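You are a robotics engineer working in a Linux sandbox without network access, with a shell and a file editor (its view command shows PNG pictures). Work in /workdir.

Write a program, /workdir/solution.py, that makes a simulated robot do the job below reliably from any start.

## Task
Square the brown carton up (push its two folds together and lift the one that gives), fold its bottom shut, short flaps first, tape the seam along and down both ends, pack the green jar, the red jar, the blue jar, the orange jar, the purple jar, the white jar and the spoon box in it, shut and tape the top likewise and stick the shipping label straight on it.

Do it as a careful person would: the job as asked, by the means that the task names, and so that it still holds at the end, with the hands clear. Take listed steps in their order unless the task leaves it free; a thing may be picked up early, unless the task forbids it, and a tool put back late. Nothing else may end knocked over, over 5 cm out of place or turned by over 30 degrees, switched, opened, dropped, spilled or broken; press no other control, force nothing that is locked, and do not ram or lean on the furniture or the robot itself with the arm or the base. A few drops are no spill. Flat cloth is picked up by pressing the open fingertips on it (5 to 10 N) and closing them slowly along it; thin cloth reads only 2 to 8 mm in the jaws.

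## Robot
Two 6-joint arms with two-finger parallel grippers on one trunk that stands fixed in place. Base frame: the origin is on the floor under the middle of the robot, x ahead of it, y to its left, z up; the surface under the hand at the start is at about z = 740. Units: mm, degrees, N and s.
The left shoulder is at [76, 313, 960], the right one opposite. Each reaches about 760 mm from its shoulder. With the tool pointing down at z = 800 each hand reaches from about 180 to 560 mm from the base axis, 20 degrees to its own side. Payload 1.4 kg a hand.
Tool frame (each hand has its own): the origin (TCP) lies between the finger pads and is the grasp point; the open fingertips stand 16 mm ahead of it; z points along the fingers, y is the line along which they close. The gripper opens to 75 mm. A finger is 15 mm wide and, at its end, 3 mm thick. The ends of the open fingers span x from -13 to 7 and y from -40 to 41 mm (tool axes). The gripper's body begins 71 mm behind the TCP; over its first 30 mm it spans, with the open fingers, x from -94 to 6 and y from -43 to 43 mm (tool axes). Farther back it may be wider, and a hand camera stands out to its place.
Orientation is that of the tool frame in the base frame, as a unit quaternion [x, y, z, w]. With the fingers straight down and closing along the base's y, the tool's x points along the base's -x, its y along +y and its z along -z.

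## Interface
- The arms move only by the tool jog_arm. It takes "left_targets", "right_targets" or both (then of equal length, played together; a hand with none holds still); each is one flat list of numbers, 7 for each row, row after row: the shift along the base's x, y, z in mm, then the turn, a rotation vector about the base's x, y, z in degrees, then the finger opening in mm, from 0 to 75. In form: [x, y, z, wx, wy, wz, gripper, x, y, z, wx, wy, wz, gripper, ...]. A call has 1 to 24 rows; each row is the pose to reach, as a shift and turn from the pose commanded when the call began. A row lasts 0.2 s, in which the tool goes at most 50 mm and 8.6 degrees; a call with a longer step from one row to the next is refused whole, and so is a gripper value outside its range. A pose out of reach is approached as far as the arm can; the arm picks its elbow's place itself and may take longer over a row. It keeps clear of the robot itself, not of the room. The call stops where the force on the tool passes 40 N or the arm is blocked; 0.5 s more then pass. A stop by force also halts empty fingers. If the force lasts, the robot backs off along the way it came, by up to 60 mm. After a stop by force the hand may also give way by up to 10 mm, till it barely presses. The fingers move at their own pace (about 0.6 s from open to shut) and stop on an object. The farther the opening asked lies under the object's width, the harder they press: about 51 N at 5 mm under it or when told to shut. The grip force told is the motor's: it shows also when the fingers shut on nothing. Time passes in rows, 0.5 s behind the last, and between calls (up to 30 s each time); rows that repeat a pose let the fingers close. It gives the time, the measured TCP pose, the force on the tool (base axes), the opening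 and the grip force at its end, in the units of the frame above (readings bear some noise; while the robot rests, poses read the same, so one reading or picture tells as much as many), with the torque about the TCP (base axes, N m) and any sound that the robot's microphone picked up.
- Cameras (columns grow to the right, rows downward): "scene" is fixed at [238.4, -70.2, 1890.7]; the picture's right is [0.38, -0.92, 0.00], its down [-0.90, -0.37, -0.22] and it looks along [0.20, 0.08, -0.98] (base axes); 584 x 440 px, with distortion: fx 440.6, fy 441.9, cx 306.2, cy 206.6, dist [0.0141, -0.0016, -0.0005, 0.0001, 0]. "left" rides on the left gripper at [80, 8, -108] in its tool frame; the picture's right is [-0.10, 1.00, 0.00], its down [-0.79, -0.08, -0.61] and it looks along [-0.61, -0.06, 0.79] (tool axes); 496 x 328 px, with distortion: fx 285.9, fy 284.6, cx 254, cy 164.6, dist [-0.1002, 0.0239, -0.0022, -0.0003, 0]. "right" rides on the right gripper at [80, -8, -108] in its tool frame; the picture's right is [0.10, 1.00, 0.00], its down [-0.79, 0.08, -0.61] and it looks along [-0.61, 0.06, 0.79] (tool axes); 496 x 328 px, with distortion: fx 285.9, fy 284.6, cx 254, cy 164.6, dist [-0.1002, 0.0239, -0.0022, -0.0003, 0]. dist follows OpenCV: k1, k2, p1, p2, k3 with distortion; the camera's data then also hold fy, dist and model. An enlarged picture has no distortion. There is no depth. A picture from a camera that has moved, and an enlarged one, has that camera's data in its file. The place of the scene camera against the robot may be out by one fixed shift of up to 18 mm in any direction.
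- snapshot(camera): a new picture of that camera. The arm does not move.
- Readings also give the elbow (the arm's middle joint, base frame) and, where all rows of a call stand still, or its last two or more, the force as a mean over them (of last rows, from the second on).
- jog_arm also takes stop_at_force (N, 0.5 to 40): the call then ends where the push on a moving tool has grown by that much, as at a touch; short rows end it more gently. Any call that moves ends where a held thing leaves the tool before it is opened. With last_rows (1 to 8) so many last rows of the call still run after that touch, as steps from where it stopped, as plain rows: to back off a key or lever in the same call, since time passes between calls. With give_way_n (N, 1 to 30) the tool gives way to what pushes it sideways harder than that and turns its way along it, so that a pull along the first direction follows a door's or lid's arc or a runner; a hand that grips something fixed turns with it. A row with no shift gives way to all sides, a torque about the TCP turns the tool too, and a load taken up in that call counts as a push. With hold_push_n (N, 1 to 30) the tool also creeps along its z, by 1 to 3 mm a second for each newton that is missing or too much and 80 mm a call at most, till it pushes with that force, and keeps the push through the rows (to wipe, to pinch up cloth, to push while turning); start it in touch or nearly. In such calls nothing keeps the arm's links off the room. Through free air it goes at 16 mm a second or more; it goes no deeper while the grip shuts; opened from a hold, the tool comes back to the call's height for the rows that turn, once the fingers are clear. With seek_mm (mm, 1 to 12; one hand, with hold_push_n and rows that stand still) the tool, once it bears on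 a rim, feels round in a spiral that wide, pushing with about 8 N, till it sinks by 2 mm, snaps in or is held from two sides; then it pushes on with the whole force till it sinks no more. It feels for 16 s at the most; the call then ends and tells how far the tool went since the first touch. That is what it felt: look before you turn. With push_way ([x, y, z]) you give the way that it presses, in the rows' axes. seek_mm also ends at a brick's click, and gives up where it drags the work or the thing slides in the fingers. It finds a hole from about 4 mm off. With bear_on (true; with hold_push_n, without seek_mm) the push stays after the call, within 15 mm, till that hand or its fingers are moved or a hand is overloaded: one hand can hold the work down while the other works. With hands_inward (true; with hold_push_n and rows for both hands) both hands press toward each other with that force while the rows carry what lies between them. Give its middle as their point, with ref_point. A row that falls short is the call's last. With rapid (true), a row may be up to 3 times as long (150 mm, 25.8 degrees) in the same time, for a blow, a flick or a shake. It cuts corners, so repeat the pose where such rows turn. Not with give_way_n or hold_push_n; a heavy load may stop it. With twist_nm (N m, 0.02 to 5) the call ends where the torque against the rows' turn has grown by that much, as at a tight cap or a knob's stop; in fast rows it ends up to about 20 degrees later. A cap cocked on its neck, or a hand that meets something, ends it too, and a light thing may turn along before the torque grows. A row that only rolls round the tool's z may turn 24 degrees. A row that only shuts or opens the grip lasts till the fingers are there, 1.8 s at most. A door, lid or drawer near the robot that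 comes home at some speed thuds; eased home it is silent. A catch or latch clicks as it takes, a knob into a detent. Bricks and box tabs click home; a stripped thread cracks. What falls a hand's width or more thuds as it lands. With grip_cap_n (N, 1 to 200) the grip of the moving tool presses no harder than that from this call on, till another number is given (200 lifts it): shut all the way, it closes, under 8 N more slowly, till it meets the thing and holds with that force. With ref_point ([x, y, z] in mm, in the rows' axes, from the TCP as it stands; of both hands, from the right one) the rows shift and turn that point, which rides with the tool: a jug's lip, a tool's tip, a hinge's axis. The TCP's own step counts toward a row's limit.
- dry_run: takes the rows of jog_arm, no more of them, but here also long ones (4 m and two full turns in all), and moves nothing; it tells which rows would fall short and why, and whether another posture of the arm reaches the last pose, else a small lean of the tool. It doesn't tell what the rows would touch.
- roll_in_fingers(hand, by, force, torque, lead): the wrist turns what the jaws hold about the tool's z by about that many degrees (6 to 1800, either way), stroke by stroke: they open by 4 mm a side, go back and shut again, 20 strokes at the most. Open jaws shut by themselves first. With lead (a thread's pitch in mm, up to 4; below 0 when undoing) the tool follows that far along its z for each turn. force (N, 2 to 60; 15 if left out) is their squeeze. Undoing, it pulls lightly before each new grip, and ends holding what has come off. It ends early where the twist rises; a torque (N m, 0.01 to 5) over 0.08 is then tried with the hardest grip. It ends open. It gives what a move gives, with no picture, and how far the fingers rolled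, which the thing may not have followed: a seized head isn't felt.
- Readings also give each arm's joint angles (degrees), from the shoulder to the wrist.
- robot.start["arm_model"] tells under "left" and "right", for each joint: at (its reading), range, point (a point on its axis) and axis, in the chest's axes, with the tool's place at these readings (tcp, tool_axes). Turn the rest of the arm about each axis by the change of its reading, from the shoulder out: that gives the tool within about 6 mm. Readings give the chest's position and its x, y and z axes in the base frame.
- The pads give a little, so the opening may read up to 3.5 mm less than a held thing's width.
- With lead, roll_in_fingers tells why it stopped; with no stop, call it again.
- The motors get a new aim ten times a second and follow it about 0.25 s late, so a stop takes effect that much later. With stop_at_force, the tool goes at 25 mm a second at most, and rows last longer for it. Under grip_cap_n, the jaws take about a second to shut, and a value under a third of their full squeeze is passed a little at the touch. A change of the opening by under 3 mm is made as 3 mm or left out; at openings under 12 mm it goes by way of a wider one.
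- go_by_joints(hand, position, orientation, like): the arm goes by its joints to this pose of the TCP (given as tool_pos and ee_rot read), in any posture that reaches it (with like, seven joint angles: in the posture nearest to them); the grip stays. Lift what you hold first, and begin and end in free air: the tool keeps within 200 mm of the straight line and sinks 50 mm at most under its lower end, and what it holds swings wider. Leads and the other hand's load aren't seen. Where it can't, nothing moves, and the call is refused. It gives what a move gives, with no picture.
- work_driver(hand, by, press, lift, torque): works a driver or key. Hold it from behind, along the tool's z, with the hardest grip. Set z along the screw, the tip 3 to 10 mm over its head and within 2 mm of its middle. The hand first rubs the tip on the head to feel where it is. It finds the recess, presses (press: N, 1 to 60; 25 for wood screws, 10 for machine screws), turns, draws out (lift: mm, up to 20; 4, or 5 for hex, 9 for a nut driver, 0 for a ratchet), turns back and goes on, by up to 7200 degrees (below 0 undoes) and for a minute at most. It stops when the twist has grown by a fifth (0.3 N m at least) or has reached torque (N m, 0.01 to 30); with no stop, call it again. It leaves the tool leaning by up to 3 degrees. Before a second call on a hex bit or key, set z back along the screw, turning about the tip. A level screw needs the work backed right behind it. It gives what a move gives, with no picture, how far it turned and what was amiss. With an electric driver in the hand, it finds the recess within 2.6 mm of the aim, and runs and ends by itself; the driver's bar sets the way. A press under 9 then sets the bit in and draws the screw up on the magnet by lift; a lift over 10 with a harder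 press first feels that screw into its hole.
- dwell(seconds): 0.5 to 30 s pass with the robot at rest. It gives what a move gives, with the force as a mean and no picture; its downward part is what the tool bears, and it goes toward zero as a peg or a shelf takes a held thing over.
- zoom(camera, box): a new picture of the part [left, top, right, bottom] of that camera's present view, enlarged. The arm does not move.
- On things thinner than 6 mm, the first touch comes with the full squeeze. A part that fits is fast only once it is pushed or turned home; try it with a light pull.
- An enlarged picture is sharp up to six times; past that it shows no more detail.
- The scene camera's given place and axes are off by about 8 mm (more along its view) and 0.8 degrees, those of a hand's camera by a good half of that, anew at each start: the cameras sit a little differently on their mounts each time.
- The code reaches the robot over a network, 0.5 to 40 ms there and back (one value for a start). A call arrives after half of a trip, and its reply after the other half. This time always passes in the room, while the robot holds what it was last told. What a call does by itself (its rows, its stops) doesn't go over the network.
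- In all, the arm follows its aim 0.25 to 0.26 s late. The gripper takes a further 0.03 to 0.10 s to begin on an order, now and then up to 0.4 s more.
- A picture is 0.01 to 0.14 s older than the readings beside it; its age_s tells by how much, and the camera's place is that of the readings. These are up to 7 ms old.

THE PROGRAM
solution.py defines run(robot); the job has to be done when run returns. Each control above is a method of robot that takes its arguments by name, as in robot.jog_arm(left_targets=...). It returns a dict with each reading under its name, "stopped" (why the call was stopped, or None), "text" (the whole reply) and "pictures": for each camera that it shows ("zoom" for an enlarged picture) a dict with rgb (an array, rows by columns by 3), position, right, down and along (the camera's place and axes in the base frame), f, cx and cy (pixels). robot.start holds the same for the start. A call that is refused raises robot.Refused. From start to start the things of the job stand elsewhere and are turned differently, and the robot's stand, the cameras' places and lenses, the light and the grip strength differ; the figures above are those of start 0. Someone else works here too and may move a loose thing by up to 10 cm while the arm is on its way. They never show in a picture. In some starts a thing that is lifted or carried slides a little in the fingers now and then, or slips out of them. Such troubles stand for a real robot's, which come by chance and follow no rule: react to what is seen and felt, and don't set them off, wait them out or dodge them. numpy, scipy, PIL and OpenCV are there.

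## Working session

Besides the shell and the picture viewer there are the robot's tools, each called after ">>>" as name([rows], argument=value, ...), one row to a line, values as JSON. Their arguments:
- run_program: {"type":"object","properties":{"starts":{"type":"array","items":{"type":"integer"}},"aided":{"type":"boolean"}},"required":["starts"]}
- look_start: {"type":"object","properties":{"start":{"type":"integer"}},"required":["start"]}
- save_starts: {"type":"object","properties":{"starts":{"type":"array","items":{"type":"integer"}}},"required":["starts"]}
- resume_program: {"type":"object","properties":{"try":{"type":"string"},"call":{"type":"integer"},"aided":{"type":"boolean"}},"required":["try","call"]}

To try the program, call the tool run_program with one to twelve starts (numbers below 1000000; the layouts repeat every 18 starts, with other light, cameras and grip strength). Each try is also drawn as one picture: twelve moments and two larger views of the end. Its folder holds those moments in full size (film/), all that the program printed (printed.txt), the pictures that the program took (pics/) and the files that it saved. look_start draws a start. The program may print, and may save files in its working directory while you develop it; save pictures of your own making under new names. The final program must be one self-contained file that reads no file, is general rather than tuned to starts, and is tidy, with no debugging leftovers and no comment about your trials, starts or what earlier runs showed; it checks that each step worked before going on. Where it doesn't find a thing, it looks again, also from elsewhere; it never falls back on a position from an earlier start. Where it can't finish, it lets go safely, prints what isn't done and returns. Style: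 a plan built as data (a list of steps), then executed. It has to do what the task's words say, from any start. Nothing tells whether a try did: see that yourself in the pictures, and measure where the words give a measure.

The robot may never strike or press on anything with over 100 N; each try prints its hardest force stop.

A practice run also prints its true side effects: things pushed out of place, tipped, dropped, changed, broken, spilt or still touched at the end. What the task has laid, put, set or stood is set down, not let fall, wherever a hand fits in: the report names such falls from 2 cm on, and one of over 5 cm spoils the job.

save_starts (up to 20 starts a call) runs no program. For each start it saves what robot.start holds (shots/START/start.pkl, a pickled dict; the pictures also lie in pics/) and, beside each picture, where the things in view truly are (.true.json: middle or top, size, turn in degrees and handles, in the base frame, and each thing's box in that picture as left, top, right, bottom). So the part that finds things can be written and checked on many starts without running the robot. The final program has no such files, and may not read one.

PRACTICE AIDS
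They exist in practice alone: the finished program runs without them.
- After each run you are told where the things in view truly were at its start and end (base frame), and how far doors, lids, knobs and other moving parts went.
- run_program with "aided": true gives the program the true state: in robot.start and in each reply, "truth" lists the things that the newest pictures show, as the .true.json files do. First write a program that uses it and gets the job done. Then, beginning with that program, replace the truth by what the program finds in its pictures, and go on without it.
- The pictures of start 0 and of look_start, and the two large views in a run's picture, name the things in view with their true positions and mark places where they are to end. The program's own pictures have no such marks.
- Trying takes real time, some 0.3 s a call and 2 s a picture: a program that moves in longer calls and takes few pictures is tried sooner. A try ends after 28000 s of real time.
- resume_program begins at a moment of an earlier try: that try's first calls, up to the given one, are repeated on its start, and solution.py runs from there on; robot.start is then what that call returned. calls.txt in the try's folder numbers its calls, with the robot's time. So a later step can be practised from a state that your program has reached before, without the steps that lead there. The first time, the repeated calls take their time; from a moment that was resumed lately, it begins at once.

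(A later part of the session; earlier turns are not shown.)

```bash
cd /workdir; cat src/l_handle.py src/m_fold.py
```

```text
# ---------------------------------------------------------------------------------------------
# Picking things up and setting them down
# ---------------------------------------------------------------------------------------------

def holds_on(arm):
    return abs(arm.width - arm.load.width) < 6


def pick_up(cell, hand, load):
    """From the start of the load's way, goes down it, grips and comes up again."""
    arm = cell.arms[hand]
    cell.move(speed=15, hold=1, **{hand: map(Aim, load.way[1:])})
    if abs(cell.grip(hand, 0) - load.width) > 6:
        cell.grip(hand, load.opening)
        raise Trouble(f'the hand missed the {load.name}')
    arm.load = load
    cell.handled.add(load.name)
    del cell.things[load.name]
    cell.move(speed=14, **{hand: map(Aim, load.way[::-1])})
    held_rep(cell, hand, 'lifted')  #dbg


def put_down(cell, hand, way, opening, way_out):
    """From the start of a way, goes down it till the load stands, which may hang lower than it was taken."""
    arm, load = cell.arms[hand], cell.arms[hand].load
    held_rep(cell, hand, 'carried')  #dbg
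    cell.move(speed=18, hold=1, **{hand: map(Aim, way[1:-2])})
    cell.move(speed=5, hold=1, stop_at_force=22, **{hand: map(Aim, way[-2:])})
    cell.st('down', [hand])  #dbg
    expect(holds_on(arm), f'the {load.name} slipped out of the hand')
    expect(norm(place(arm.pose - way[-1])) < 24, f'something is in the way of the {load.name}')
    arm.load = NO_LOAD
    cell.grip(hand, opening)
    cell.set_thing(load.name, way[-1] @ inv(load.grasp))
    cell.move(speed=15, **{hand: map(Aim, way_out)})


def put_back(cell, hand):
    """Sets the load down where it was taken, or, if it has been lost, notes where to look for it."""
    arm, load = cell.arms[hand], cell.arms[hand].load
    if holds_on(arm):
        cell.travel(hand, load.way[0])
        put_down(cell, hand, load.way, load.opening, load.way[-2::-1])
    else:
        taken, lost = (pose @ inv(load.grasp) for pose in (load.way[-1], arm.pose))
        cell.set_thing(load.name, moved(taken, *place(lost - taken)[:2], wrap(heading(lost) - heading(taken))))
        arm.load = NO_LOAD


# ---------------------------------------------------------------------------------------------
# Squaring, turning and folding the carton
# ---------------------------------------------------------------------------------------------

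# Stages of squaring: opening angle, squeezing force, slide to the right, lift of the left fold.
SQUEEZE = ((2, 0, 0, 0), (2, 19, 0, 0), (8, 19, 0, 0), (16, 17, 0, 0), (30, 13, 0, 0), (40, 9, 0, 4),
           (50, 7, 0, 14), (60, 5.5, 0, 26), (70, 4.5, 60, 28), (80, 4, 130, 28), (92, 3.5, 130, 12),
           (104, 3, 130, 0))
CAGE = 34
PRESS_SPOTS = (-100, -85, -70, -57, -33, -17, 0, 17, 33, 57, 70, 85, 100)


def inset(x):
    """How far the edge of the flat sleeve stands back at this place: the flaps are narrower."""
    return CARD * (np.abs(x) > LONG_WALL / 2)


def cage_point(angle, lean):
    """Where the lower fingertip goes: on the fold at first, later with the corner between the jaws."""
    share = np.clip((angle - 30) / 40, 0, 1)
    rise = 0.7 + share * (CARD - CAGE * sin(lean) - 0.7)
    steep = np.maximum(angle, 70)
    return right_fold(angle) + vec(0, -share * (CARD + rise * cos(steep)) / sin(steep), rise)


Squaring = namedtuple('Squaring', 'left left_contact right over rest')
CAGE_CONTACT = vec(-3, -CAGE / 2, TIP)


def plan_square(cell):
    """Ways for both hands to open the sleeve from where it stands and to over-fold it."""
    angle, _, slide, lift = np.array(SQUEEZE, float).T
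    base, angle = cell.sleeve, np.maximum(angle, cell.opened)
    slide = slide * np.clip(at(inv(cell.flat), place(base))[1] / slide[-1] + 1, 0, 1)
    bases = base @ shift(0, -slide - LONG / 2, 0) @ rot(X, atan2(lift, LONG)) @ shift(0, LONG / 2, 0)
    rest, early = base @ shift(0, -slide[-1], 0), np.clip((60 - angle) / 30, 0, 1)

    c = choices(x=PRESS_SPOTS, lean=(24, 30), late=(36, 48), out=(0, 14), spin=(0, 25, 50))
    lean = c.lean + (c.late - c.lean) * np.clip((angle - 55) / 35, 0, 1)
    attitude = rot(X, -lean) @ rot(Y, -c.out) @ rot(Z, c.spin) @ DOWN
    tip_corners = vec(np.array([-5, -5, 6, 6]), np.array([-3, 3, -3, 3]), TIP)
    tips = along(attitude[:, :1], tip_corners)
    lead = np.exp(-tips[..., 1:2]) / np.exp(-tips[..., 1:2]).sum(1, keepdims=True)
    contact = (lead * tip_corners).sum(1, keepdims=True)
    height = np.maximum(2.8, 0.7 + along(attitude[:, :1], contact)[..., 2] - tips[..., 2].min(1, keepdims=True))
    lefts = shift(at(bases, vec(c.x, LONG / 2 - inset(c.x) * early, height)) - place(base)) @ base
    lefts = cell.options('left', lefts @ attitude @ shift(-contact), 0, np.abs(c.x + 10) / 150 + (height - 2.8) / 3,
                         without=['carton'], touched=sleeve_solids(bases, angle))
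    if not lefts:
        return -np.inf, None
    left, left_x = lefts[0], c.x[lefts[0].number, 0]

    c = choices(x=PRESS_SPOTS, lean=(16, 22), out=(0, 8, 16))
    attitude = rot(X, c.lean) @ rot(Y, -c.out) @ DOWN @ shift(-CAGE_CONTACT)
    rights = bases @ shift(cage_point(angle, c.lean) + vec(c.x, inset(c.x) * early, 0)) @ attitude
    overs = rest @ shift(cage_point(vec(100, 112, 120, 128, OVERFOLD), c.lean) + vec(c.x, 0, 0)) @ attitude
    joint, free = cell.room('right', rights, CAGE, without=['carton'])
    joint = np.minimum(joint, joint_room(cell.arms['right'].joints_for(overs)).min(-1))
    cost = np.abs(c.x - left_x) / 150 + np.abs(c.x + 10) / 300 + c.out / 100 + inset(c.x) / 5
    score, n = top(zip(merit(joint, free) - cost.ravel(), itertools.count()))
    return weakest(left.merit, score), Squaring(left.way, contact[left.number, 0], rights[n], overs[n], rest)


def square_up(cell):
    """Opens the flat sleeve, carries it clear of the goods and over-folds it so that it stays square."""
    left, right, base = cell.arms['left'], cell.arms['right'], cell.sleeve
    ways = best(plan_square(cell))
    left.contact, right.contact = ways.left_contact, CAGE_CONTACT
    line = unit(at(ways.left, left.contact) - at(ways.right, right.contact)) * np.array(SQUEEZE)[:, 1:2]
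    flat = cell.opened < 15

    def stand(away, up=(0, 0)):
        return {'left': Aim(shift(along(base, away * Y) + up[0] * Z) @ ways.left[0], 0),
                'right': Aim(shift(along(base, -away * Y) + up[1] * Z) @ ways.right[0], CAGE)}

    def squeeze(*stages, up=(0, 0)):
        cell.move(speed=14, hold=1,
                  left=[Aim(shift(up[0] * Z) @ ways.left[k], 0, -line[k]) for k in stages],
                  right=[Aim(shift(up[1] * Z) @ ways.right[k], CAGE, line[k]) for k in stages])
        cell.st(f'squeezed{stages}'); cell.ang()  #dbg
        return norm(at(left.pose, left.contact) - at(right.pose, right.contact))

    for hand, aim in stand(6 if flat else 20, (70, 70)).items():
        cell.travel(hand, aim.pose, aim.opening)
    expect_unmoved(cell)
    for up in ((0, 0), (-0.5, -1.5), (0, 1.5), (1.5, 0), (1.5, 3), (0, -3)):
        cell.move(speed=18, hold=1, **stand(6 if flat else 20, up))
        cell.move(hold=1, **stand(-1.5, up))
        if not flat:
            break
        if 'FAKE' in globals(): break  #dbg
        if squeeze(1, up=up) - squeeze(2, 3, 4, up=up) > 0:
            break
        squeeze(3, 2, 1, 0, up=up)
    else:
        raise Trouble('the sleeve did not open')
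    cell.set_sleeve(base, 30)
    for stages in ((5, 6, 7), (8, 9), (10, 11)):
        squeeze(*stages)
    cell.set_sleeve(ways.rest, 90)
    cell.move(hold=1, right=Aim(None, CAGE, line[-1] - 5 * Z))
    cell.press('right', -Z, 7, most=5)
    cell.st('held'); cell.ang()  #dbg
    cell.move(left=[Aim(shift(along(base, step)) @ ways.left[-1]) for step in ((0, 25, 30), (0, 100, 130))])
    cell.move(speed=14, right=[Aim(pose, CAGE, -4 * Z) for pose in ways.over[1:]])
    cell.press('right', -Z, 7)
    cell.call('dwell', seconds=4)
    cell.st('over'); cell.ang()  #dbg
    cell.move(speed=14, right=[Aim(shift(0, 0, 3) @ pose) for pose in (*ways.over[-2::-1], ways.right[-2])]
              + [Aim(shift(along(base, (0, -25, 45))) @ ways.right[-2])])
    left.contact = right.contact = TIP * Z
    cell.st('released'); cell.zoom_at(place(ways.rest), 400); cell.ang()  #dbg
    cell.go_home(*HANDS)
    cell.snap('scene'); cell.ang()  #dbg


def carry_way(cell, goal):
    """The poses of a carried box, and of the frame in which the hands pinch it.

    They pinch it where it will hang the right way up. A box that is tipped over is set on its edge
    and pivots the last part between the fingertips. A packed one is too heavy for them and slides.
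    """
    start, above, below = cell.box, extent(cell.upper), extent(cell.lower)
    outline = box_outline(above, below)
    tipping = wrap(atan2(*goal[2, 1:3]) - atan2(*start[2, 1:3]))
    up = goal[2, :3]
    rim = 5 if cell.packed else 27 if (cell.upper if up[2] > 0 else cell.lower)[0] > 20 else 34
    pinch = shift(up * vec(0, 45, rim) + abs(up[1]) * (above - below) / 7 * Z)
    balance = atan2((goal @ pinch)[2, 3] - TABLE, (start @ pinch)[2, 3] - TABLE)
    pivots = tipping / 90 * (68 - balance) * np.linspace(1, 0, 4)
    landing = goal @ rot(X, -pivots)
    edge = outline[carried(landing[0], outline)[:, 2].argmin(), :3]
    landing = shift(at(goal, edge) - at(landing, edge)) @ landing
    flight = blend(start, landing[0], np.linspace(0, 1, 5))
    flight = shift(0, 0, TABLE + (0 if cell.packed else 18) - carried(flight, outline)[..., 2].min(-1)) @ flight
    boxes = np.array([start, *flight, *landing])
    return boxes, boxes @ pinch @ rot(X, np.r_[np.zeros(6), pivots - pivots[0]])


def hug_options(cell, hand, side, boxes, pinches):
    """Ways for the edge of a hand's shut fingertips to press on this wall all along a carry."""
    c = choices(spin=range(0, 360, 10), tilt=(-56, -46, -32, 32, 46, 56))
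    grasp = (shift((SHORT if side in LONG_FLAPS else LONG) / 2 + CARD, 0, 0) @ rot(Y, -90) @ rot(Z, c.spin)
             @ rot(X, c.tilt) @ shift(-1, -3 * np.sign(c.tilt), -TIP))
    walls, off = pinches @ rot(Z, 90 * side), shift(18, 0, 0)
    return cell.options(hand, np.array([walls[0] @ off, *walls, walls[-1] @ off]) @ grasp, 0, without=['carton'],
                        touched=box_solids(np.array([boxes[0], *boxes, boxes[-1]]), cell.upper, cell.lower))


def plan_carry(cell, goal):
    """The merit of a carry, and the box's way with each hand's wall and grip.

    The hands take the end walls or, if the box stays upright, the long ones; a sliding box also off the middle.
    """
    boxes, pinches = carry_way(cell, goal)
    swept = carried(boxes, box_outline(extent(cell.upper), extent(cell.lower)))
    room, plans = gap(swept, cell.solids('table', 'carton')), []
    if (room[2:] < min(8, room[0] - 2)).any():
        return -np.inf, None
    upright = min(cell.box[2, 2], goal[2, 2]) > 0.5
    for offset, pair in itertools.product((0, -45, 45)[:3 if cell.packed else 1], (SHORT_FLAPS, LONG_FLAPS)[:1 + upright]):
        sides, spots = sides_by_hand(boxes[3], pair), pinches @ shift(along(rot(Z, 90 * pair[0]), offset * Y))
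        right = hug_options(cell, 'right', sides['right'], boxes, spots)
        score, grips = cell.pair(right and hug_options(cell, 'left', sides['left'], boxes, spots), right)
        plans.append((score - max(0, 1 - room[2:].min() / 25) - abs(offset) / 200, (boxes, sides, grips)))
        if score > GOOD:
            break
    return top(plans)


def carry(cell, goal):
    """Takes the box between the fingertips of both hands to another pose on the table."""
    way, sides, grips = best(plan_carry(cell, goal))
    print('carry', I(place(goal)), I(heading(goal)), sides, [grips[h].merit.round(2) for h in HANDS])  #dbg
    for hand in HANDS:
        cell.travel(hand, grips[hand].way[0], 0)
    expect_unmoved(cell)
    squeeze, cell.or_else = 9 if cell.packed else 7, [cell.supposed(box=goal)]
    aims = {hand: [Aim(pose, 0, -squeeze * along(box @ rot(Z, 90 * sides[hand]), X))
                   for pose, box in zip(grips[hand].way[1:], way)] for hand in HANDS}
    cell.move(speed=12, **{hand: [Aim(aims[hand][0].pose), aims[hand][0]] for hand in HANDS})
    for part in (slice(1, 3), slice(3, 6), slice(6, None)):
        cell.move(speed=18, hold=1, **{hand: aims[hand][part] for hand in HANDS})
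        cell.st('carried'); cell.snap('scene'); cell.ang()  #dbg
    cell.move(speed=15, **{hand: [Aim(pose) for pose in grips[hand].way[-2:]] for hand in HANDS})
    untipped = cell.supposed(box=shift(place(goal - cell.box) * (X + Y)) @ cell.box)
    cell.set_box(goal)
    cell.or_else = [untipped]
    cell.go_home(*HANDS)


def flap_ways(box, side, angles, offset=0, face=1, opening=0, radius=48, stances=None):
    """Ways for a fingertip to push one flap through these angles, and their costs; each begins off the flap.

    It pushes on the outer face (`face` 1) or the inner one (-1). Open fingers straddle the wall.
    """
    flaps = rot(X, -np.array([angles[0], *angles], float))
    c = stances or choices(spin=range(0, 360, 180 if opening else 30), lean=range(-30, 46, 15),
                           tilt=range(-45, 46, 15), yaw=(0,))
    finger = vec(1, np.where(c.spin < 180, 1, -1), 1)
    edges = finger * (FINGER_EDGES + opening / 2 * Y)
    edges = edges if opening else np.concatenate([edges, edges * vec(1, -1, 1)], 1)
    skin = -CARD * (face > 0)
    poses = (shift(at(flaps, vec(offset, skin, radius))) @ rot(Z, c.yaw) @ rot(X, face * c.lean) @ rot(Y, c.tilt)
             @ rot(Z, c.spin) @ DOWN @ shift(-finger * vec(1, opening / 2, TIP)))
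    local = at((inv(flaps) @ poses)[:, :, None], edges[:, None])
    sunk = np.where(local[..., 2] < FLAP, face * (local[..., 1] - skin), 0).max(-1)
    back = sunk + 16 * (np.arange(len(flaps)) == 0)
    cost = norm(vec(c.lean, c.tilt, c.yaw)).ravel() / 300 + sunk.max(-1) / 60
    return hinge(box, side) @ shift(-face * back[..., None] * along(flaps, Y)) @ poses, cost


def flap_options(cell, hand, poses, opening, cost, moving, own):
    """The feasible ones of such ways, with the flaps `moving` by them, the hand's `own` among these."""
    solids = box_solids(cell.box, [moving.get(side, angle) for side, angle in enumerate(cell.upper)])[:8]
    return cell.options(hand, poses, opening, cost, without=['carton'], pushed=[solids[side] for side in own],
                        touched=[solid for side, solid in enumerate(solids) if side not in own])


def sides_by_hand(box, sides):
    """Which of two opposite flaps each hand takes."""
    left_first = place(hinge(box, sides[0]))[1] > place(hinge(box, sides[1]))[1]
    return dict(zip(HANDS, sides if left_first else sides[::-1]))


Fold = namedtuple('Fold', 'pair angles rest face opening radius')
OVERFOLD_SHORT = Fold(SHORT_FLAPS, (15, 30, 50, 70, 90, 110, 130, 145, 160), 88, 1, 62, 46)
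SHUT_LONG = Fold(LONG_FLAPS, (8, 16, 25, 38, 52, 64, 77, 90), 49, 1, 0, 62)
SPREAD_SHORT = Fold(SHORT_FLAPS, (-15, -35, -55, -75, -95), -50, -1, 0, 55)
RAISE_SHORT = Fold(SHORT_FLAPS, (-35, -15, 5, 22, 40), 4, 1, 0, 55)
TUCK_SHORT = Fold(SHORT_FLAPS, (15, 40, 65, 85, 96), 90, 1, 0, 55)


def fold_angles(cell, fold):
    """The angles of a fold, beginning where the flap stands that has the longer way."""
    behind = fold.face * min(fold.face * cell.upper[side] for side in fold.pair)
    return np.r_[behind, fold.face * np.maximum(fold.face * np.array(fold.angles), fold.face * behind + 2)]


def folded(cell, fold):
    """How the upper flaps should stand after a fold."""
    return [fold.rest if side in fold.pair else angle for side, angle in enumerate(cell.upper)]


def plan_flaps(cell, fold):
    """Ways for both hands to push two opposite flaps at once, in line with each other."""
    angles, plans = fold_angles(cell, fold), []
    moving = {side: np.r_[angles[0], angles] for side in fold.pair}
    for offset in (0, -35, 35):
        options = {}
        for hand, side in sides_by_hand(cell.box, fold.pair).items():
            poses, cost = flap_ways(cell.box, side, angles, offset if side < 2 else -offset,
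                                    fold.face, fold.opening, fold.radius)
            options[hand] = flap_options(cell, hand, poses, fold.opening, cost, moving, [side])
        score, ways = cell.pair(**options)
        plans.append((score - abs(offset) / 300, ways))
        if score > GOOD:
            break
    return top(plans)


def flap_aims(cell, side, poses, angles):
    """The aims that take a flap through these angles; a crease resists evenly once it yields."""
    angles, rest, crease = np.array(angles, float), cell.upper[side], hinge(cell.box, side)
    radius = norm(at(inv(crease) @ poses[-1], TIP * Z)[1:])
    way = np.sign(angles[-1] - angles[0])
    bent = way * np.clip(way * (angles - rest) / (13 + abs(rest) / 2), 0, 1)
    pushes = CREASE_TORQUE * (LONG if side in LONG_FLAPS else SHORT) / radius * bent
    pushes[-1] += 4 * (side in LONG_FLAPS)
    normals = along(crease @ rot(X, -angles), Y)
    return [Aim(pose, None, push * normal) for pose, push, normal in zip(poses, pushes, normals)]


def push_flaps(cell, fold):
    """Both hands push two opposite flaps and let them spring back.

    A long flap that is well ahead of the other goes first and is held down, to keep the box in place.
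    """
    sides, ways, angles = sides_by_hand(cell.box, fold.pair), best(plan_flaps(cell, fold)), fold_angles(cell, fold)
    print('flaps', [ways[h].merit.round(2) for h in HANDS])  #dbg
    for hand in HANDS:
        cell.travel(hand, ways[hand].way[0], fold.opening)
    expect_unmoved(cell)
    cell.ang('before')  #dbg
    aims = {hand: flap_aims(cell, sides[hand], ways[hand].way[1:], angles) for hand in HANDS}
    for hand in HANDS:
        if fold is SHUT_LONG and cell.upper[sides[hand]] > cell.upper[sides[OTHER[hand]]] + 30:
            cell.move(speed=14, **{hand: [*aims.pop(hand), Aim(None, None, -10 * Z)]})
            cell.st('anchor'); cell.snap('scene'); cell.ang()  #dbg
    cell.move(speed=12, hold=6, **aims)
    cell.st('pushed'); cell.snap('scene'); cell.ang()  #dbg
    back = 1 + np.flatnonzero(fold.face * (angles - fold.rest) > -15)[::-1]
    cell.move(speed=14, **{hand: [*map(Aim, ways[hand].way[back]), Aim(shift(0, 0, 60) @ ways[hand].way[back[-1]])]
                           for hand in HANDS})
    cell.set_box(upper=folded(cell, fold))
    cell.go_home(*HANDS)


# One hand can hold both short flaps: its fingertips on the far one, the roots of its fingers on the
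# near one. Stages of getting there: way from the near crease, height, and the hand's lean.
BRIDGING, BRIDGE_SPAN = ((110, 3, 30), (160, 3, 30), (162, -6, 42)), 118
TRAPPED = 6


def plan_tuck(cell):
    """Ways for one hand to bridge the short flaps, and for the other to help and then fold a long flap."""
    sides, plans = sides_by_hand(cell.box, SHORT_FLAPS), []
    angles, shutting = fold_angles(cell, TUCK_SHORT), fold_angles(cell, SHUT_LONG)
    folding = np.r_[angles[0], angles, [97] * len(BRIDGING)]
    way, height, lean = np.array(BRIDGING, float).T
    for hand, long in itertools.product(HANDS, LONG_FLAPS):
        helper, crease = OTHER[hand], hinge(cell.box, sides[hand])
        toward = np.sign(at(inv(crease), place(hinge(cell.box, long)))[0])
        c = choices(spin=(270,), lean=lean[:1], tilt=(0,), yaw=toward * np.array((-4, 0, 6, 12)))
        offset = -25 * toward - BRIDGE_SPAN * sin(c.yaw)
        poses, cost = flap_ways(cell.box, sides[hand], angles, offset, radius=55, stances=c)
        bridge = (crease @ shift(offset, way, CARD + height) @ rot(Z, c.yaw) @ rot(X, lean) @ rot(Z, c.spin)
                  @ DOWN @ shift(5, 0, -TIP))
        moving = {side: folding for side in SHORT_FLAPS}
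        bridges = flap_options(cell, hand, np.concatenate([poses, bridge], 1), 0, cost, moving, SHORT_FLAPS)
        poses, cost = flap_ways(cell.box, sides[helper], angles, -32 * toward, radius=45)
        holds = flap_options(cell, helper, poses[:, np.minimum(range(len(folding)), len(angles))], 0, cost,
                             moving, [sides[helper]])
        score, ways = cell.pair(**{hand: bridges, helper: holds})
        if ways:
            moving = {0: 90, 2: 90, long: np.r_[shutting[0], shutting]}
            poses, cost = flap_ways(cell.box, long, shutting, radius=64)
            still = cell.arms[hand].balls(ways[hand].way[-1], 0)
            apart = arms_apart(arm_balls(helper, poses[:, :TRAPPED + 1:2], 0), still).min(-1)
            cost = cost + np.where(apart > 4, np.maximum(0, 1 - apart / 25), np.inf)
            plans += [(weakest(score, push.merit), (hand, long, ways, push))
                      for push in flap_options(cell, helper, poses, 0, cost, moving, [long])[:1]]
    return top(plans)


def tuck_flaps(cell):
    """Folds the short flaps over the goods and traps them under one long flap."""
    bridger, long, ways, push = best(plan_tuck(cell))
    helper, angles = OTHER[bridger], fold_angles(cell, TUCK_SHORT)
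    print('tuck', bridger, long, [w.merit.round(2) for w in (*ways.values(), push)])  #dbg
    for hand in HANDS:
        cell.travel(hand, ways[hand].way[0], 0)
    expect_unmoved(cell)
    cell.move(speed=12, hold=1, **{hand: flap_aims(cell, side, ways[hand].way[1:], angles)
                                   for hand, side in sides_by_hand(cell.box, SHORT_FLAPS).items()})
    cell.st(); cell.snap('scene'); cell.ang()  #dbg
    cell.move(speed=12, hold=1, **{bridger: [Aim(pose, 0, -force * Z)
                                            for pose, force in zip(ways[bridger].way[-3:], (1, 1, 5))]})
    cell.st(); cell.snap('scene'); cell.ang()  #dbg
    cell.set_box(upper=folded(cell, TUCK_SHORT))
    cell.move(speed=14, **{helper: [Aim(None), Aim(shift(0, 0, 50) @ ways[helper].way[-1])]})
    cell.travel(helper, push.way[0])
    cell.st(); cell.snap('scene'); cell.ang()  #dbg
    aims = flap_aims(cell, long, push.way[1:], fold_angles(cell, SHUT_LONG))
    cell.move(speed=10, hold=1, **{helper: aims[:TRAPPED]})
    cell.st(); cell.snap('scene'); cell.ang()  #dbg
    cell.move(speed=14, **{bridger: [Aim(None), Aim(shift(0, 0, 100) @ ways[bridger].way[-1])]})
    cell.go_home(bridger)
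    cell.move(speed=10, hold=6, **{helper: aims[TRAPPED:]})
    cell.st(); cell.snap('scene'); cell.ang()  #dbg
    cell.move(speed=14, **{helper: [*map(Aim, push.way[:TRAPPED - 2:-1]), Aim(shift(0, 0, 60) @ push.way[TRAPPED])]})
    cell.set_box(upper=folded(cell, SHUT_LONG._replace(pair=[long])))
    cell.go_home(helper)
```

```bash
cd /workdir; cat src/n_tape.py src/o_pack.py src/p_label.py
```

```text
# ---------------------------------------------------------------------------------------------
# The tape gun. Its frame lies in the middle of the handle, x toward the roller, and z is up
# while it lies on the table.
# ---------------------------------------------------------------------------------------------

GUN_LEVEL, HANDLE_WIDTH = 29, 22
ROLLER = vec(235, -32, 0)
GUN_BALLS = np.array([(x, 0, 0, 17) for x in (-42, -15, 15, 45)]
                     + [(128.7 + 34 * cos(a), 28.3 + 34 * sin(a), z, 21) for a in range(0, 360, 45) for z in (-9, 9)]
                     + [(x, y, z, 10) for x, y in ((80, -15), (150, -22), (195, -25), (222, -15), (235, -32))
                        for z in (-19, 17)])


def gun_solids(gun):
    return [block(gun, (-58, -11, -GUN_LEVEL), (75, 11, 18)), drum(gun @ shift(128.7, 28.3, -GUN_LEVEL), 54, 60),
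            block(gun, (150, -45, -GUN_LEVEL), (248, 10, 26))]


def gun_grasp(turned, lean, reach=30):
    """The tool's pose on the handle; `turned` puts the hand's camera on the roller's side."""
    return shift(reach, 0, -19) @ rot(Y, -np.asarray(lean)) @ rot(Z, 180 * turned) @ DOWN @ shift(0, 0, -TIP)


TAPE_GRASP, TURN_GRASP = gun_grasp(1, 20), gun_grasp(0, 0)


# The stations of a strip up one end, along the seam and down the other end: the roller's way along
# the seam and its height over the lid, the handle's elevation, and the push along and upward.
# At the corners the push turns later than the way, or the roller would be caught under them.
TAPE_WAY = np.array([
    (-151, -40, 92, 0, 0), (-126, -52, 92, 0, 0), (-126, -52, 92, 7, 0), (-126, -45, 92, 7, 2.5),
    (-126, -15, 90, 6.5, 2.5), (-126, -5, 90, 5, 2.5), (-120, 8, 90, 4.5, 2), (-104, 13, 90, 2.5, 0),
    (-98, 12.5, 90, 2, -7), (-55, 12.5, 90, 1.5, -7.5), (-5, 12.5, 88, 1.5, -7.5), (30, 12.5, 72, 1.5, -7.5),
    (65, 12.5, 54, 1.5, -7.5), (98, 12.5, 46, 1.5, -7), (106, 12.5, 45, 2, -5), (124, 4, 43, 2, -3.5),
    (128, -10, 41, 0, -2.5), (126, -12, 40, -7, -2), (126, -52, 40, -7, -2), (134, -52, 66, -4, 0),
    (161, -42, 66, 0, 0), (165, 20, 66, 0, 0)])
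STUCK, CLIMBED, TACKED, CROSSED, ROUNDED, DOWN_END, CUT = 2, 7, 10, 12, 16, 18, 19
ON_FIRST_END = -117


def tape_way(seam):
    """The gun's poses and pushes at the stations; `seam` lies on the shut flaps, x the way of travel."""
    way, up, raised, ahead, upward = TAPE_WAY.T
    guns = seam @ shift(way, 0, up) @ rot(Y, 180 - raised) @ rot(X, -90) @ shift(-ROLLER)
    return guns, along(seam, vec(ahead, 0, upward))


def gun_lifts(grasps):
    """Ways down onto the handle for these tool poses."""
    return shift(0, 0, vec(70, 40, 20, 0)) @ grasps


def gun_access(cell, gun, grasp):
    """The merit of taking or laying the gun at this pose with this grasp."""
    room = gap(carried(gun, GUN_BALLS), cell.solids('table', GUN))
    joint, free = cell.room('right', gun_lifts(gun @ grasp)[None], 50, without=[GUN])
    return float(merit(joint[0], min(free[0], 2 * room)))


def parking_spots(cell):
    """Where the gun can be laid so that the hand can take it both ways round, the best first."""
    c = choices(turn=range(30, 100, 10), x=range(-90, 91, 30), y=range(-120, 61, 20))
    spots = cell.gun_home @ shift(c.x, c.y, 0) @ rot(Z, c.turn)
    room = gap(carried(spots[:, 0], GUN_BALLS), cell.solids('table', GUN))
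    overhang = np.maximum(0, 50 - cell.inside_table(at(spots[:, 0], (128.7, 28.3, 0))))
    cost = 1 - np.clip(room / 30, 0, 1) + overhang / 20 + (np.hypot(c.x, c.y + 120) / 500 + c.turn / 400).ravel()
    ways = np.concatenate([gun_lifts(spots @ grasp) for grasp in (TURN_GRASP, TAPE_GRASP)], 1)
    return [spots[option.number, 0]
            for option in cell.options('right', ways, 50, np.where(room > 8, cost, np.inf), without=[GUN])]


def take_gun(cell, grasp):
    gun = cell.poses[GUN]
    cell.travel('right', gun_lifts(gun @ grasp)[0], 50)
    found = gun_search(cell)([take_view(cell, 'right')], gun, 0)
    print('gun check', found.sure, I(place(found.pose) - place(gun)))  #dbg
    expect(found.sure and norm(place(found.pose - gun)) < 10, 'the tape gun is no longer where it was')
    pick_up(cell, 'right', Load(GUN, gun_lifts(gun @ grasp), 50, grasp, HANDLE_WIDTH, 4.6, vec(120, 12, 0), GUN_BALLS))


def lay_gun(cell, gun):
    way = gun_lifts(gun @ cell.arms['right'].load.grasp)
    cell.travel('right', way[0])
    put_down(cell, 'right', way, 50, way[:1])


def park_gun(cell, suits=lambda pose: 0):
    """Turns the gun on the table; of the best spots it takes the one that `suits` most."""
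    spots = parking_spots(cell)[:30]
    spot = best(*((suits(spot) - number / 100, spot) for number, spot in enumerate(spots)))
    print('park', len(spots), I(place(spot)), I(heading(spot)))  #dbg
    take_gun(cell, TURN_GRASP)
    lay_gun(cell, spot)
    find_gun(cell)


def lid(box):
    """The frame in the middle of the shut upper flaps, x along the seam toward the left hand."""
    return box @ rot(Z, 90 * sides_by_hand(box, SHORT_FLAPS)['left']) @ shift(0, 0, LONG_WALL / 2 + CARD)


def lid_solid(seam):
    return block(seam, (-LONG / 2 - CARD, -SHORT / 2 - CARD, -LONG_WALL), (LONG / 2 + CARD, SHORT / 2 + CARD, 0))


# Fingertips coming down on the lid: their heights and, where each takes one of the long flaps,
# their opening and the force that the flaps need.
DESCENT, SPREAD, FLAP_SPRINGS = vec(75, 38, 25, 12, 0), vec(66, 66, 54, 46, 42), vec(0, 0, 4, 8, 11)


def press_options(cell, hand, seam, spots, opening, others, count=1):
    """The best ways for fingertips to come down on one of these spots of the lid, clear of the other arm's balls."""
    shut = not np.any(opening)
    c = choices(spot=range(len(spots)), spin=range(0, 360, 30 if shut else 180), lean=range(-60, 61, 15),
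                tilt=range(-60, 61, 20) if shut else (0,))
    x, y = np.array(spots, float)[c.spot.astype(int)].transpose(2, 0, 1)
    poses = seam @ shift(x, y, DESCENT) @ rot(X, c.tilt) @ rot(Y, c.lean) @ rot(Z, c.spin) @ DOWN @ shift(-1, 0, -TIP)
    kept = []
    for option in cell.options(hand, poses, opening, np.hypot(c.lean, c.tilt) / 150, without=['carton'],
                               touched=[lid_solid(seam)]):
        if len(kept) >= count and option.merit < kept[count - 1].merit:
            break
        apart = arms_apart(others[::2, None], arm_balls(hand, option.way[::4], np.max(opening))).min()
        if apart > 8:
            kept.append(option._replace(merit=option.merit - max(0, 0.9 - apart / 35)))
            kept.sort(key=lambda option: -option.merit)
    return kept[:count]


def bear_down(cell, hand, option, force, springs=(0, 0, 0, 0, 0)):
    """From the start of a way, comes down on the lid, which resists with the forces `springs`, and stays there."""
    aims = [Aim(pose, opening, -spring * Z) for pose, opening, spring in zip(option.way, option.opening, springs)]
    cell.move(speed=10, **{hand: [*aims, Aim(None, None, -0.8 * force * Z)]})
    cell.press(hand, -Z, force, most=8)
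    cell.st('borne', [hand])  #dbg
    expect(norm(at(cell.arms[hand].pose - option.way[-1], TIP * Z)) < 18, f'the {hand} hand slid off the lid')


def let_up(cell, hand, sideways=0 * Z):
    pose = cell.arms[hand].aim
    cell.move(speed=12, **{hand: [Aim(None), Aim(shift(0, 0, 12) @ pose), Aim(shift(sideways + 60 * Z) @ pose)]})


def plan_tape(cell):
    """The merit of taping the box where it stands, and the left hand's two holds."""
    arm, seam = cell.arms['right'], lid(cell.box)
    guns, _ = tape_way(seam)
    poses = guns @ TAPE_GRASP
    balls = np.concatenate([arm_balls('right', poses, HANDLE_WIDTH), carried(guns, GUN_BALLS)], -2)
    joints = arm.joints_for(poses)
    score = merit(joint_room(joints).min(), min(gap(balls, cell.solids('carton', GUN)).min(),
                                                arm.trunk_room(joints).min()))
    if np.isfinite(score):
        first = press_options(cell, 'left', seam, [(72, 0), (86, 0)], SPREAD, balls[:TACKED + 1])
        second = press_options(cell, 'left', seam, [(x, -55) for x in (-70, -25, 25)], 0, balls[CROSSED:])
        if first and second:
            return weakest(score, first[0].merit, second[0].merit), (first[0], second[0])
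    return -np.inf, None


def tape(cell):
    """Runs a strip over the seam with the gun in the right hand, feeling for the box's two ends.

    The left hand holds the flaps shut till the strip does, then the box, and takes up the roller's push.
    """
    left, right, start = cell.arms['left'], cell.arms['right'], cell.box
    first, second = best(plan_tape(cell))
    ahead = along(lid(start), X)
    print('tape', [o.merit.round(2) for o in (first, second)])  #dbg

    def roll(station, end, share=0, speed=8, hold=1):
        seam = lid(cell.box)
        guns, pushes = (part[station + 1:end + 1] for part in tape_way(seam))
        ways = {'right': [Aim(gun @ TAPE_GRASP, None, push) for gun, push in zip(guns, pushes)]}
        if share:
            ways['left'] = [Aim(None, None, left.force * Z - share * (push @ ahead) * ahead) for push in pushes]
        cell.move(speed=speed, hold=hold, **ways)
        tape_rep(cell, seam, end, 230 * (end in (TACKED, DOWN_END, CUT)))  #dbg
        return at(inv(seam) @ right.pose, right.contact)

    cell.travel('left', first.way[0], first.opening[0])
    expect_unmoved(cell)
    bear_down(cell, 'left', first, 21, FLAP_SPRINGS)
    cell.or_else = [cell.supposed()]
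    cell.set_box(upper=SHUT)
    cell.travel('right', tape_way(lid(start))[0][0] @ TAPE_GRASP)
    held_rep(cell, 'right', 'at start')  #dbg
    right.contact, cell.sounds = at(inv(TAPE_GRASP), ROLLER), ''
    slid = roll(-1, STUCK, 0.7, speed=10, hold=4)[0] - ON_FIRST_END
    if abs(slid) > 10:
        cell.set_box(shift(slid * ahead) @ cell.box)
        roll(STUCK - 1, STUCK, 0.7, hold=4)
    roll(STUCK, CLIMBED, 0.7, speed=7)
    cell.catch_up('right', Z)
    expect('rip' in cell.sounds, 'the tape did not stick')
    roll(CLIMBED, TACKED, 0.7)
    let_up(cell, 'left', 40 * ahead)
    cell.go_home('left')
    roll(TACKED, CROSSED, speed=9)
    second = second._replace(way=shift(place(cell.box - start)) @ second.way)
    cell.travel('left', second.way[0], 0)
    bear_down(cell, 'left', second, 16)
    for station in (CROSSED, *[ROUNDED - 3] * 4):
        if roll(station, ROUNDED, 0.6)[2] < -3:
            break
        cell.set_box(shift(14 * ahead) @ cell.box)
    cell.catch_up('right', -Z)
    depth = -roll(ROUNDED, DOWN_END, 0.6)[2]
    roll(DOWN_END, CUT, 0.6)
    roll(CUT, CUT + 1, 0.6)
    let_up(cell, 'left')
    cell.go_home('left')
    roll(CUT + 1, CUT + 2, speed=15)
    right.contact = TIP * Z
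    expect('snap' in cell.sounds, 'the tape was not cut')
    expect(depth > 36, 'the tape did not go down the far end')
    cell.taped.add(cell.bottom_up)
# ---------------------------------------------------------------------------------------------
# Packing. An item's frame lies in the middle of its foot.
# ---------------------------------------------------------------------------------------------

SPOON_BOX = 'spoon box'
ITEMS = ('green jar', 'red jar', 'blue jar', 'orange jar', 'purple jar', 'white jar', SPOON_BOX)
JAR_RADIUS, JAR_HEIGHT, SPOON_SIZE = 24, 56, vec(115, 34, 32)
FLOOR, WORK = -SHORT_WALL / 2, vec(410, -20, TABLE)
# Where each item is lowered into the box and where it is slid to, x toward the left hand.
PATTERN = (((60, 10), (85, 27)), ((45, -20), (85, -27)), ((10, 15), (37.5, 27)), ((-3, -20), (37.5, -27)),
           ((-36, 15), (-10.5, 27)), ((-50, -20), (-10.5, -27)), ((-80, 0), (-67, 0)))


def item_solids(name, pose):
    if name == SPOON_BOX:
        return [block(pose, SPOON_SIZE * vec(-0.5, -0.5, 0), SPOON_SIZE * vec(0.5, 0.5, 1))]
    return [drum(pose, JAR_RADIUS, JAR_HEIGHT)]


def item_balls(name):
    if name == SPOON_BOX:
        return vec(np.linspace(-42, 42, 5), 0, 17, 17)
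    return vec(0, 0, vec(24, 36), 24)


def item_width(name):
    return SPOON_SIZE[1] if name == SPOON_BOX else 2 * JAR_RADIUS


Hold = namedtuple('Hold', 'lean offset depth')


def item_grasp(name, hold, tilt=0):
    """The tool's pose on an item: leaning, off its middle, the pads this deep under its top."""
    height = SPOON_SIZE[2] if name == SPOON_BOX else JAR_HEIGHT
    return (shift(-hold.offset, 0, height - hold.depth) @ rot(X, tilt) @ rot(Y, -hold.lean) @ DOWN
            @ shift(0, 0, 8 - TIP))


def packing_holds(name):
    if name == SPOON_BOX:
        return [Hold(lean, offset, 6) for lean in (-8, 0, 10, 20) for offset in (20, 32, 44)]
    return [Hold(lean, 0, 10) for lean in (-16, -8, 0, 8, 16, 24)]


def moving_holds(name):
    if name == SPOON_BOX:
        return [Hold(lean, offset, 13) for lean in (0, 15, -15, 30, 45) for offset in (0, -35, 35)]
    return [Hold(lean, 0, 18 - lean / 6) for lean in (0, 15, -15, 30, 42, 52, 58, 63)]


def item_spins(name):
    return range(0, 360, 180 if name == SPOON_BOX else 15)


def table_options(cell, hand, name, pose, hold, taking=True):
    """Ways down to an item's place on the table, and back up. The jaws straighten a skew spoon box."""
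    slack = (0, -12, 12, -25, 25) if name == SPOON_BOX and taking else (0,)
    c = choices(spin=item_spins(name), opening=(75, item_width(name) + 14), slant=(0, 0.6), skew=slack,
                tilt=slack if hold.depth > 10 else (0,))
    away = unit((place(pose) - place(cell.things['carton'][0].pose)) * (X + Y))
    lifts = shift(vec(85, 45, 15, 0)[:, None] * (Z + c.slant[..., None] * away))
    offset = shift(-hold.offset, 0, 0)
    poses = lifts @ pose @ rot(Z, c.spin) @ offset @ rot(Z, c.skew) @ inv(offset) @ item_grasp(name, hold, c.tilt)
    own = gap(carried(lifts[:, :2] @ pose, item_balls(name)), cell.solids('table', name)).min(-1)
    cost = (75 - c.opening) / 60 * (1 + np.abs(c.skew)) + (np.abs(c.skew) + np.abs(c.tilt)) / 40 + c.slant / 4
    return cell.options(hand, poses, c.opening, np.where(own > 0, cost.ravel(), np.inf), without=[name])


def floor(box):
    """The frame in the middle of the box's floor, x toward the left hand."""
    return box @ rot(Z, 90 * sides_by_hand(box, SHORT_FLAPS)['left']) @ shift(0, 0, FLOOR)


def packed_pose(box, name):
    return floor(box) @ shift(*PATTERN[ITEMS.index(name)][1], 0) @ rot(Z, 90)


def pack_options(cell, hand, name, hold):
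    """Ways to lower an item into the box and slide it to its place, nudging its neighbours along."""
    c = choices(spin=item_spins(name), tilt=(0, -8, 8) if name == SPOON_BOX else (0,), back=(0, -8, 12))
    start, end = PATTERN[ITEMS.index(name)]
    entry = -60 * SIDE[hand]
    stops = np.array([(entry, 0, 175), (start[0], start[1] / 2, 100), (*start, 42), (*end, 5),
                      (*end, 3 * (name == SPOON_BOX)), (*end, 30), (end[0], 0, 90), (entry, 0, 150)])
    stops = stops - c.back[..., None] * np.isin(range(8), (1, 2))[:, None] * X
    grasp = item_grasp(name, hold, c.tilt)
    poses = floor(cell.box) @ shift(stops) @ rot(Z, 90 + c.spin) @ grasp
    packed = ITEMS[:ITEMS.index(name)]
    inside = [solid for other in packed for solid in item_solids(other, packed_pose(cell.box, other))]
    around = cell.solids('table', name, *packed)
    fingers, own = carried(poses, finger_balls(item_width(name))), carried(poses @ inv(grasp), item_balls(name))
    free = np.min([gap(carried(poses, HAND_BODY), around + inside).min(-1), gap(fingers, around).min(-1) + 5,
                   gap(fingers[:, 2], inside) + 3, gap(own[:, 2], around + inside)], 0)
    nudge = np.maximum(0, -gap(fingers[:, 4], inside))
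    merits = merit(joint_room(cell.arms[hand].joints_for(poses)).min(-1), 2 * free) - nudge / 20
    merits = merits - np.ravel(np.abs(c.tilt) + np.abs(c.back)) / 100
    return [Option(merits[n], n, poses[n], 0) for n in np.argsort(-merits)[:1] if np.isfinite(merits[n])]


def take_item(cell, hand, name, hold, option):
    """Picks an item up, after a last look at it from just above."""
    pose, way = cell.poses[name], option.way
    cell.travel(hand, way[0], option.opening[0])
    if hold.lean < 35:
        found = item_search(cell, name)([take_view(cell, hand)], pose, 12)
        off = place(found.pose - pose)
        print('item check', found.sure, off)  #dbg
        expect(found.sure and norm(off) < 8, f'the {name} is no longer where it was')
        way = shift(off / 2) @ way
    pick_up(cell, hand, Load(name, way, option.opening[0], item_grasp(name, hold), item_width(name), 1.2, 0 * Z, item_balls(name)))


def bare_spots(cell, name):
    """Places of the table for an item, away from the work and near the left hand, the best first."""
    c = choices(x=range(180, 660, 25), y=range(-300, 600, 25), yaw=range(0, 180, 45 if name == SPOON_BOX else 180))
    spots = on_table(c.x, c.y, c.yaw)[:, 0]
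    room = gap(carried(spots, item_balls(name)), cell.solids('table', name))
    costs = (np.abs(norm((place(spots) - BASE['left'])[:, :2]) - 340) / 120 - np.minimum(room, 60) / 25
             + np.maximum(0, 330 - norm(place(spots) - WORK)) / 70)
    usable = (room > 20) & (cell.inside_table(place(spots)) > 36)
    return spots[usable][np.argsort(costs[usable])]


def move_item(cell, name, suits):
    """Sets an item down on a bare place of the table whose pose `suits`."""
    takes = [(options[0].merit - abs(hold.lean) / 150, hand, hold, options[0])
             for hand in HANDS for hold in moving_holds(name)
             if (options := table_options(cell, hand, name, cell.poses[name], hold))]
    expect(takes, f'the {name} is out of reach')
    takes = sorted(takes, key=lambda take: -take[0])[:3]
    spots, plans = bare_spots(cell, name), []
    while len(spots) and len(plans) < 3 and top(plans)[0] < GOOD:
        score, plan = top((weakest(score, puts[0].merit), (hand, hold, take, puts[0])) for score, hand, hold, take in takes
                          if (puts := table_options(cell, hand, name, spots[0], hold, taking=False)))
        if plan and suits(spots[0]):
            plans.append((score, plan))
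        spots = spots[norm(place(spots) - place(spots[0])) + np.abs(heading(spots) - heading(spots[0])) > 40]
    hand, hold, take, put = best(*plans)
    print('move', name, hand, hold, take.merit.round(2), put.merit.round(2), I(place(put.way[-1])))  #dbg
    take_item(cell, hand, name, hold, take)
    cell.travel(hand, put.way[0])
    put_down(cell, hand, put.way, put.opening[0], put.way[-2::-1])
    cell.go_home(hand)
    find_item(cell, name)


def packing_ways(cell, name):
    """The best few ways into the box for an item: hand, hold and option."""
    puts = [(hand, hold, options[0]) for hand in HANDS for hold in packing_holds(name)
            if (options := pack_options(cell, hand, name, hold))]
    return sorted(puts, key=lambda put: -put[2].merit)[:6]


def plan_pick(cell, name, pose, puts):
    """The best way to take an item from this pose so that it can go in by one of the ways `puts`."""
    return top((weakest(put.merit, takes[0].merit), (hand, hold, takes[0], put)) for hand, hold, put in puts
               if (takes := table_options(cell, hand, name, pose, hold)))


def pack_item(cell, name):
    """Puts an item in its place in the box, first setting it nearer if need be."""
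    puts = packing_ways(cell, name)
    expect(puts, f'there is no room in the carton for the {name}')
    wanted = min(FAIR, puts[0][2].merit - 0.3)
    if plan_pick(cell, name, cell.poses[name], puts)[0] < wanted:
        move_item(cell, name, lambda pose: plan_pick(cell, name, pose, puts)[0] > wanted)
    hand, hold, take, put = best(plan_pick(cell, name, cell.poses[name], puts))
    print('pack', name, hand, hold, take.merit.round(2), put.merit.round(2))  #dbg
    take_item(cell, hand, name, hold, take)
    cell.travel(hand, put.way[0])
    expect_unmoved(cell)
    put_down(cell, hand, put.way[:5], item_width(name) + 5, put.way[5:])
    cell.packed.append(name)
    del cell.things[name]
    cell.go_home(hand)


# ---------------------------------------------------------------------------------------------
# The label. Its frame lies in its middle, x along it from the free end toward the feeder.
# ---------------------------------------------------------------------------------------------

LABEL_LONG, LABEL_WIDE, LABEL_FREE, LABEL_LEVEL = 114, 76, 28, 75
LABEL_BEND = shift(LABEL_FREE - LABEL_LONG / 2, 0, 2)


def feeder_solids(label):
    return [block(label, (-33, -60, -LABEL_LEVEL), (85, 60, -1))]


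def label_solid(label):
    return block(label, (-LABEL_LONG / 2, -LABEL_WIDE / 2, 0), (LABEL_LONG / 2, LABEL_WIDE / 2, 0.2))


def label_pinches():
    """Tool poses that pinch the label's free end, in a frame on the line where that end bends."""
    c = choices(y=(-20, 0, 20), swing=range(-60, 61, 15), dip=(20, 30, 40), roll=(-90, 90))
    pinches = (rot(Y, c.dip) @ shift(-16, c.y, 0) @ rot(Z, c.swing) @ rot(Y, -90) @ rot(Z, c.roll)
               @ DOWN @ shift(0, 0, -TIP))
    return pinches, (c.dip / 60 + np.abs(c.swing) / 200).ravel() - 0.6


def label_goals(box):
    """Places for the label: on one long flap, its long side along the seam."""
    return [lid(box) @ rot(Z, turn) @ shift(0, y, 0) for turn in (0, 180) for y in (-33, 33)]


def wipe_options(cell, hand, goal, start, end):
    """Ways to stroke along the label with shut fingertips that trail behind the hand."""
    c = choices(spin=range(0, 360, 30), lean=(5, 20, 35, 50), tilt=range(-45, 46, 15))
    stops = shift(vec(start, start, start, end, end), 0, vec(50, 15, 0, 0, 50))
    poses = (goal @ stops @ rot(X, c.tilt) @ rot(Y, np.sign(end - start) * c.lean) @ rot(Z, c.spin)
             @ DOWN @ shift(-1, 0, -TIP))
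    return cell.options(hand, poses, 0, np.hypot(c.lean - 25, c.tilt) / 200, without=['carton'],
                        touched=[lid_solid(lid(cell.box))])


def label_takes(cell):
    """For each pinch the way to it, level at first, and that way's merit."""
    feeder = cell.poses[FEEDER]
    takes = feeder @ LABEL_BEND @ label_pinches()[0]
    level = shift(0, 0, place(feeder)[2] - at(takes, TIP * Z)[..., 2]) @ takes
    takes = np.concatenate([shift(along(feeder, -35 * X)) @ level, level, takes], 1)
    return takes, merit(*cell.room('right', takes, 26, without=[FEEDER], touched=cell.things[FEEDER]))


def plan_label(cell):
    """The right hand's ways to lay the label on the box and to wipe it, and the left hand's hold on it."""
    (pinches, cost), load = label_pinches(), cell.arms['right'].load
    if load.name == LABEL:
        pinches, cost = load.grasp[None, None], 0
    else:
        cost = cost + np.maximum(0, 2 - label_takes(cell)[1])
    hanging, heights = LABEL_LONG - LABEL_FREE, vec(80, 55, 36, 18, 2)
    rolling = shift(LABEL_LONG / 2 - np.sqrt(hanging ** 2 - np.minimum(heights, 55) ** 2), 0, heights)
    rolling = np.array([*rolling, shift(-28, 0, 4) @ rolling[-1], shift(-60, 0, 50) @ rolling[-1]])
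    plans = []
    for goal in label_goals(cell.box):
        lays = cell.options('right', goal @ rolling @ pinches, 10, cost,
                            without=['carton'], touched=[lid_solid(lid(cell.box))])
        wipes = wipe_options(cell, 'right', goal, -5, -LABEL_LONG / 2 - 5)
        for lay in lays[:8:2]:
            busy = arm_balls('right', lay.way[4:], 10)
            holds = press_options(cell, 'left', goal, [(45, -15), (45, 15)], 0, busy, 10)
            score, ways = cell.pair([hold._replace(way=hold.way[-1:], opening=0, number=n)
                                     for n, hold in enumerate(holds)], wipes)
            if ways:
                plans.append((weakest(lay.merit, score), (lay, ways['right'], holds[ways['left'].number])))
    return top(plans)


def take_label(cell):
    """Pinches the label's free end and peels it off the feeder."""
    number = best(plan_label(cell))[0].number
    way, feeder = label_takes(cell)[0][number], cell.poses[FEEDER]
    cell.travel('right', way[0], 26)
    cell.move(speed=10, hold=1, right=map(Aim, way[1:]))
    cell.grip('right', 0)
    cell.move(speed=10, right=[Aim(shift(along(feeder, step)) @ way[-1]) for step in ((-5, 0, 12), (-30, 0, 100))])
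    drooping = carried(rot(Y, 40), vec(vec(20, 55, 90).repeat(2), [-28, 28] * 3, 0, 15))
    cell.arms['right'].load = Load(LABEL, shift(0, 0, vec(100, 20, 5)) @ way[-1], 26, label_pinches()[0][number, 0],
                                   0, 0, 0 * Z, drooping)
    cell.handled.add(LABEL)
    held_rep(cell, 'right', 'peeled')  #dbg


def stick_label(cell):
    """Rolls the label onto the lid from its far end and strokes it down."""
    arm = cell.arms['right']
    lay, wipe, hold = best(plan_label(cell))
    print('label', lay.merit, wipe.merit, hold.merit)  #dbg
    cell.travel('right', lay.way[0])
    expect_unmoved(cell)
    label_rep(cell, 'over')  #dbg
    arm.load = NO_LOAD
    cell.move(speed=7, hold=1, right=map(Aim, lay.way[1:5]))
    label_rep(cell, 'laid')  #dbg
    cell.travel('left', hold.way[0], 0)
    bear_down(cell, 'left', hold, 12)
    cell.grip('right', 8)
    cell.move(speed=7, right=map(Aim, lay.way[5:]))
    label_rep(cell, 'out')  #dbg
    cell.travel('right', wipe.way[0], 0)
    cell.move(speed=8, right=[Aim(pose, 0, -force * Z) for pose, force in zip(wipe.way, (0, 0, 4, 4, 0))])
    label_rep(cell, 'wiped')  #dbg
    cell.go_home('right')
    let_up(cell, 'left')
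    cell.go_home('left')
```

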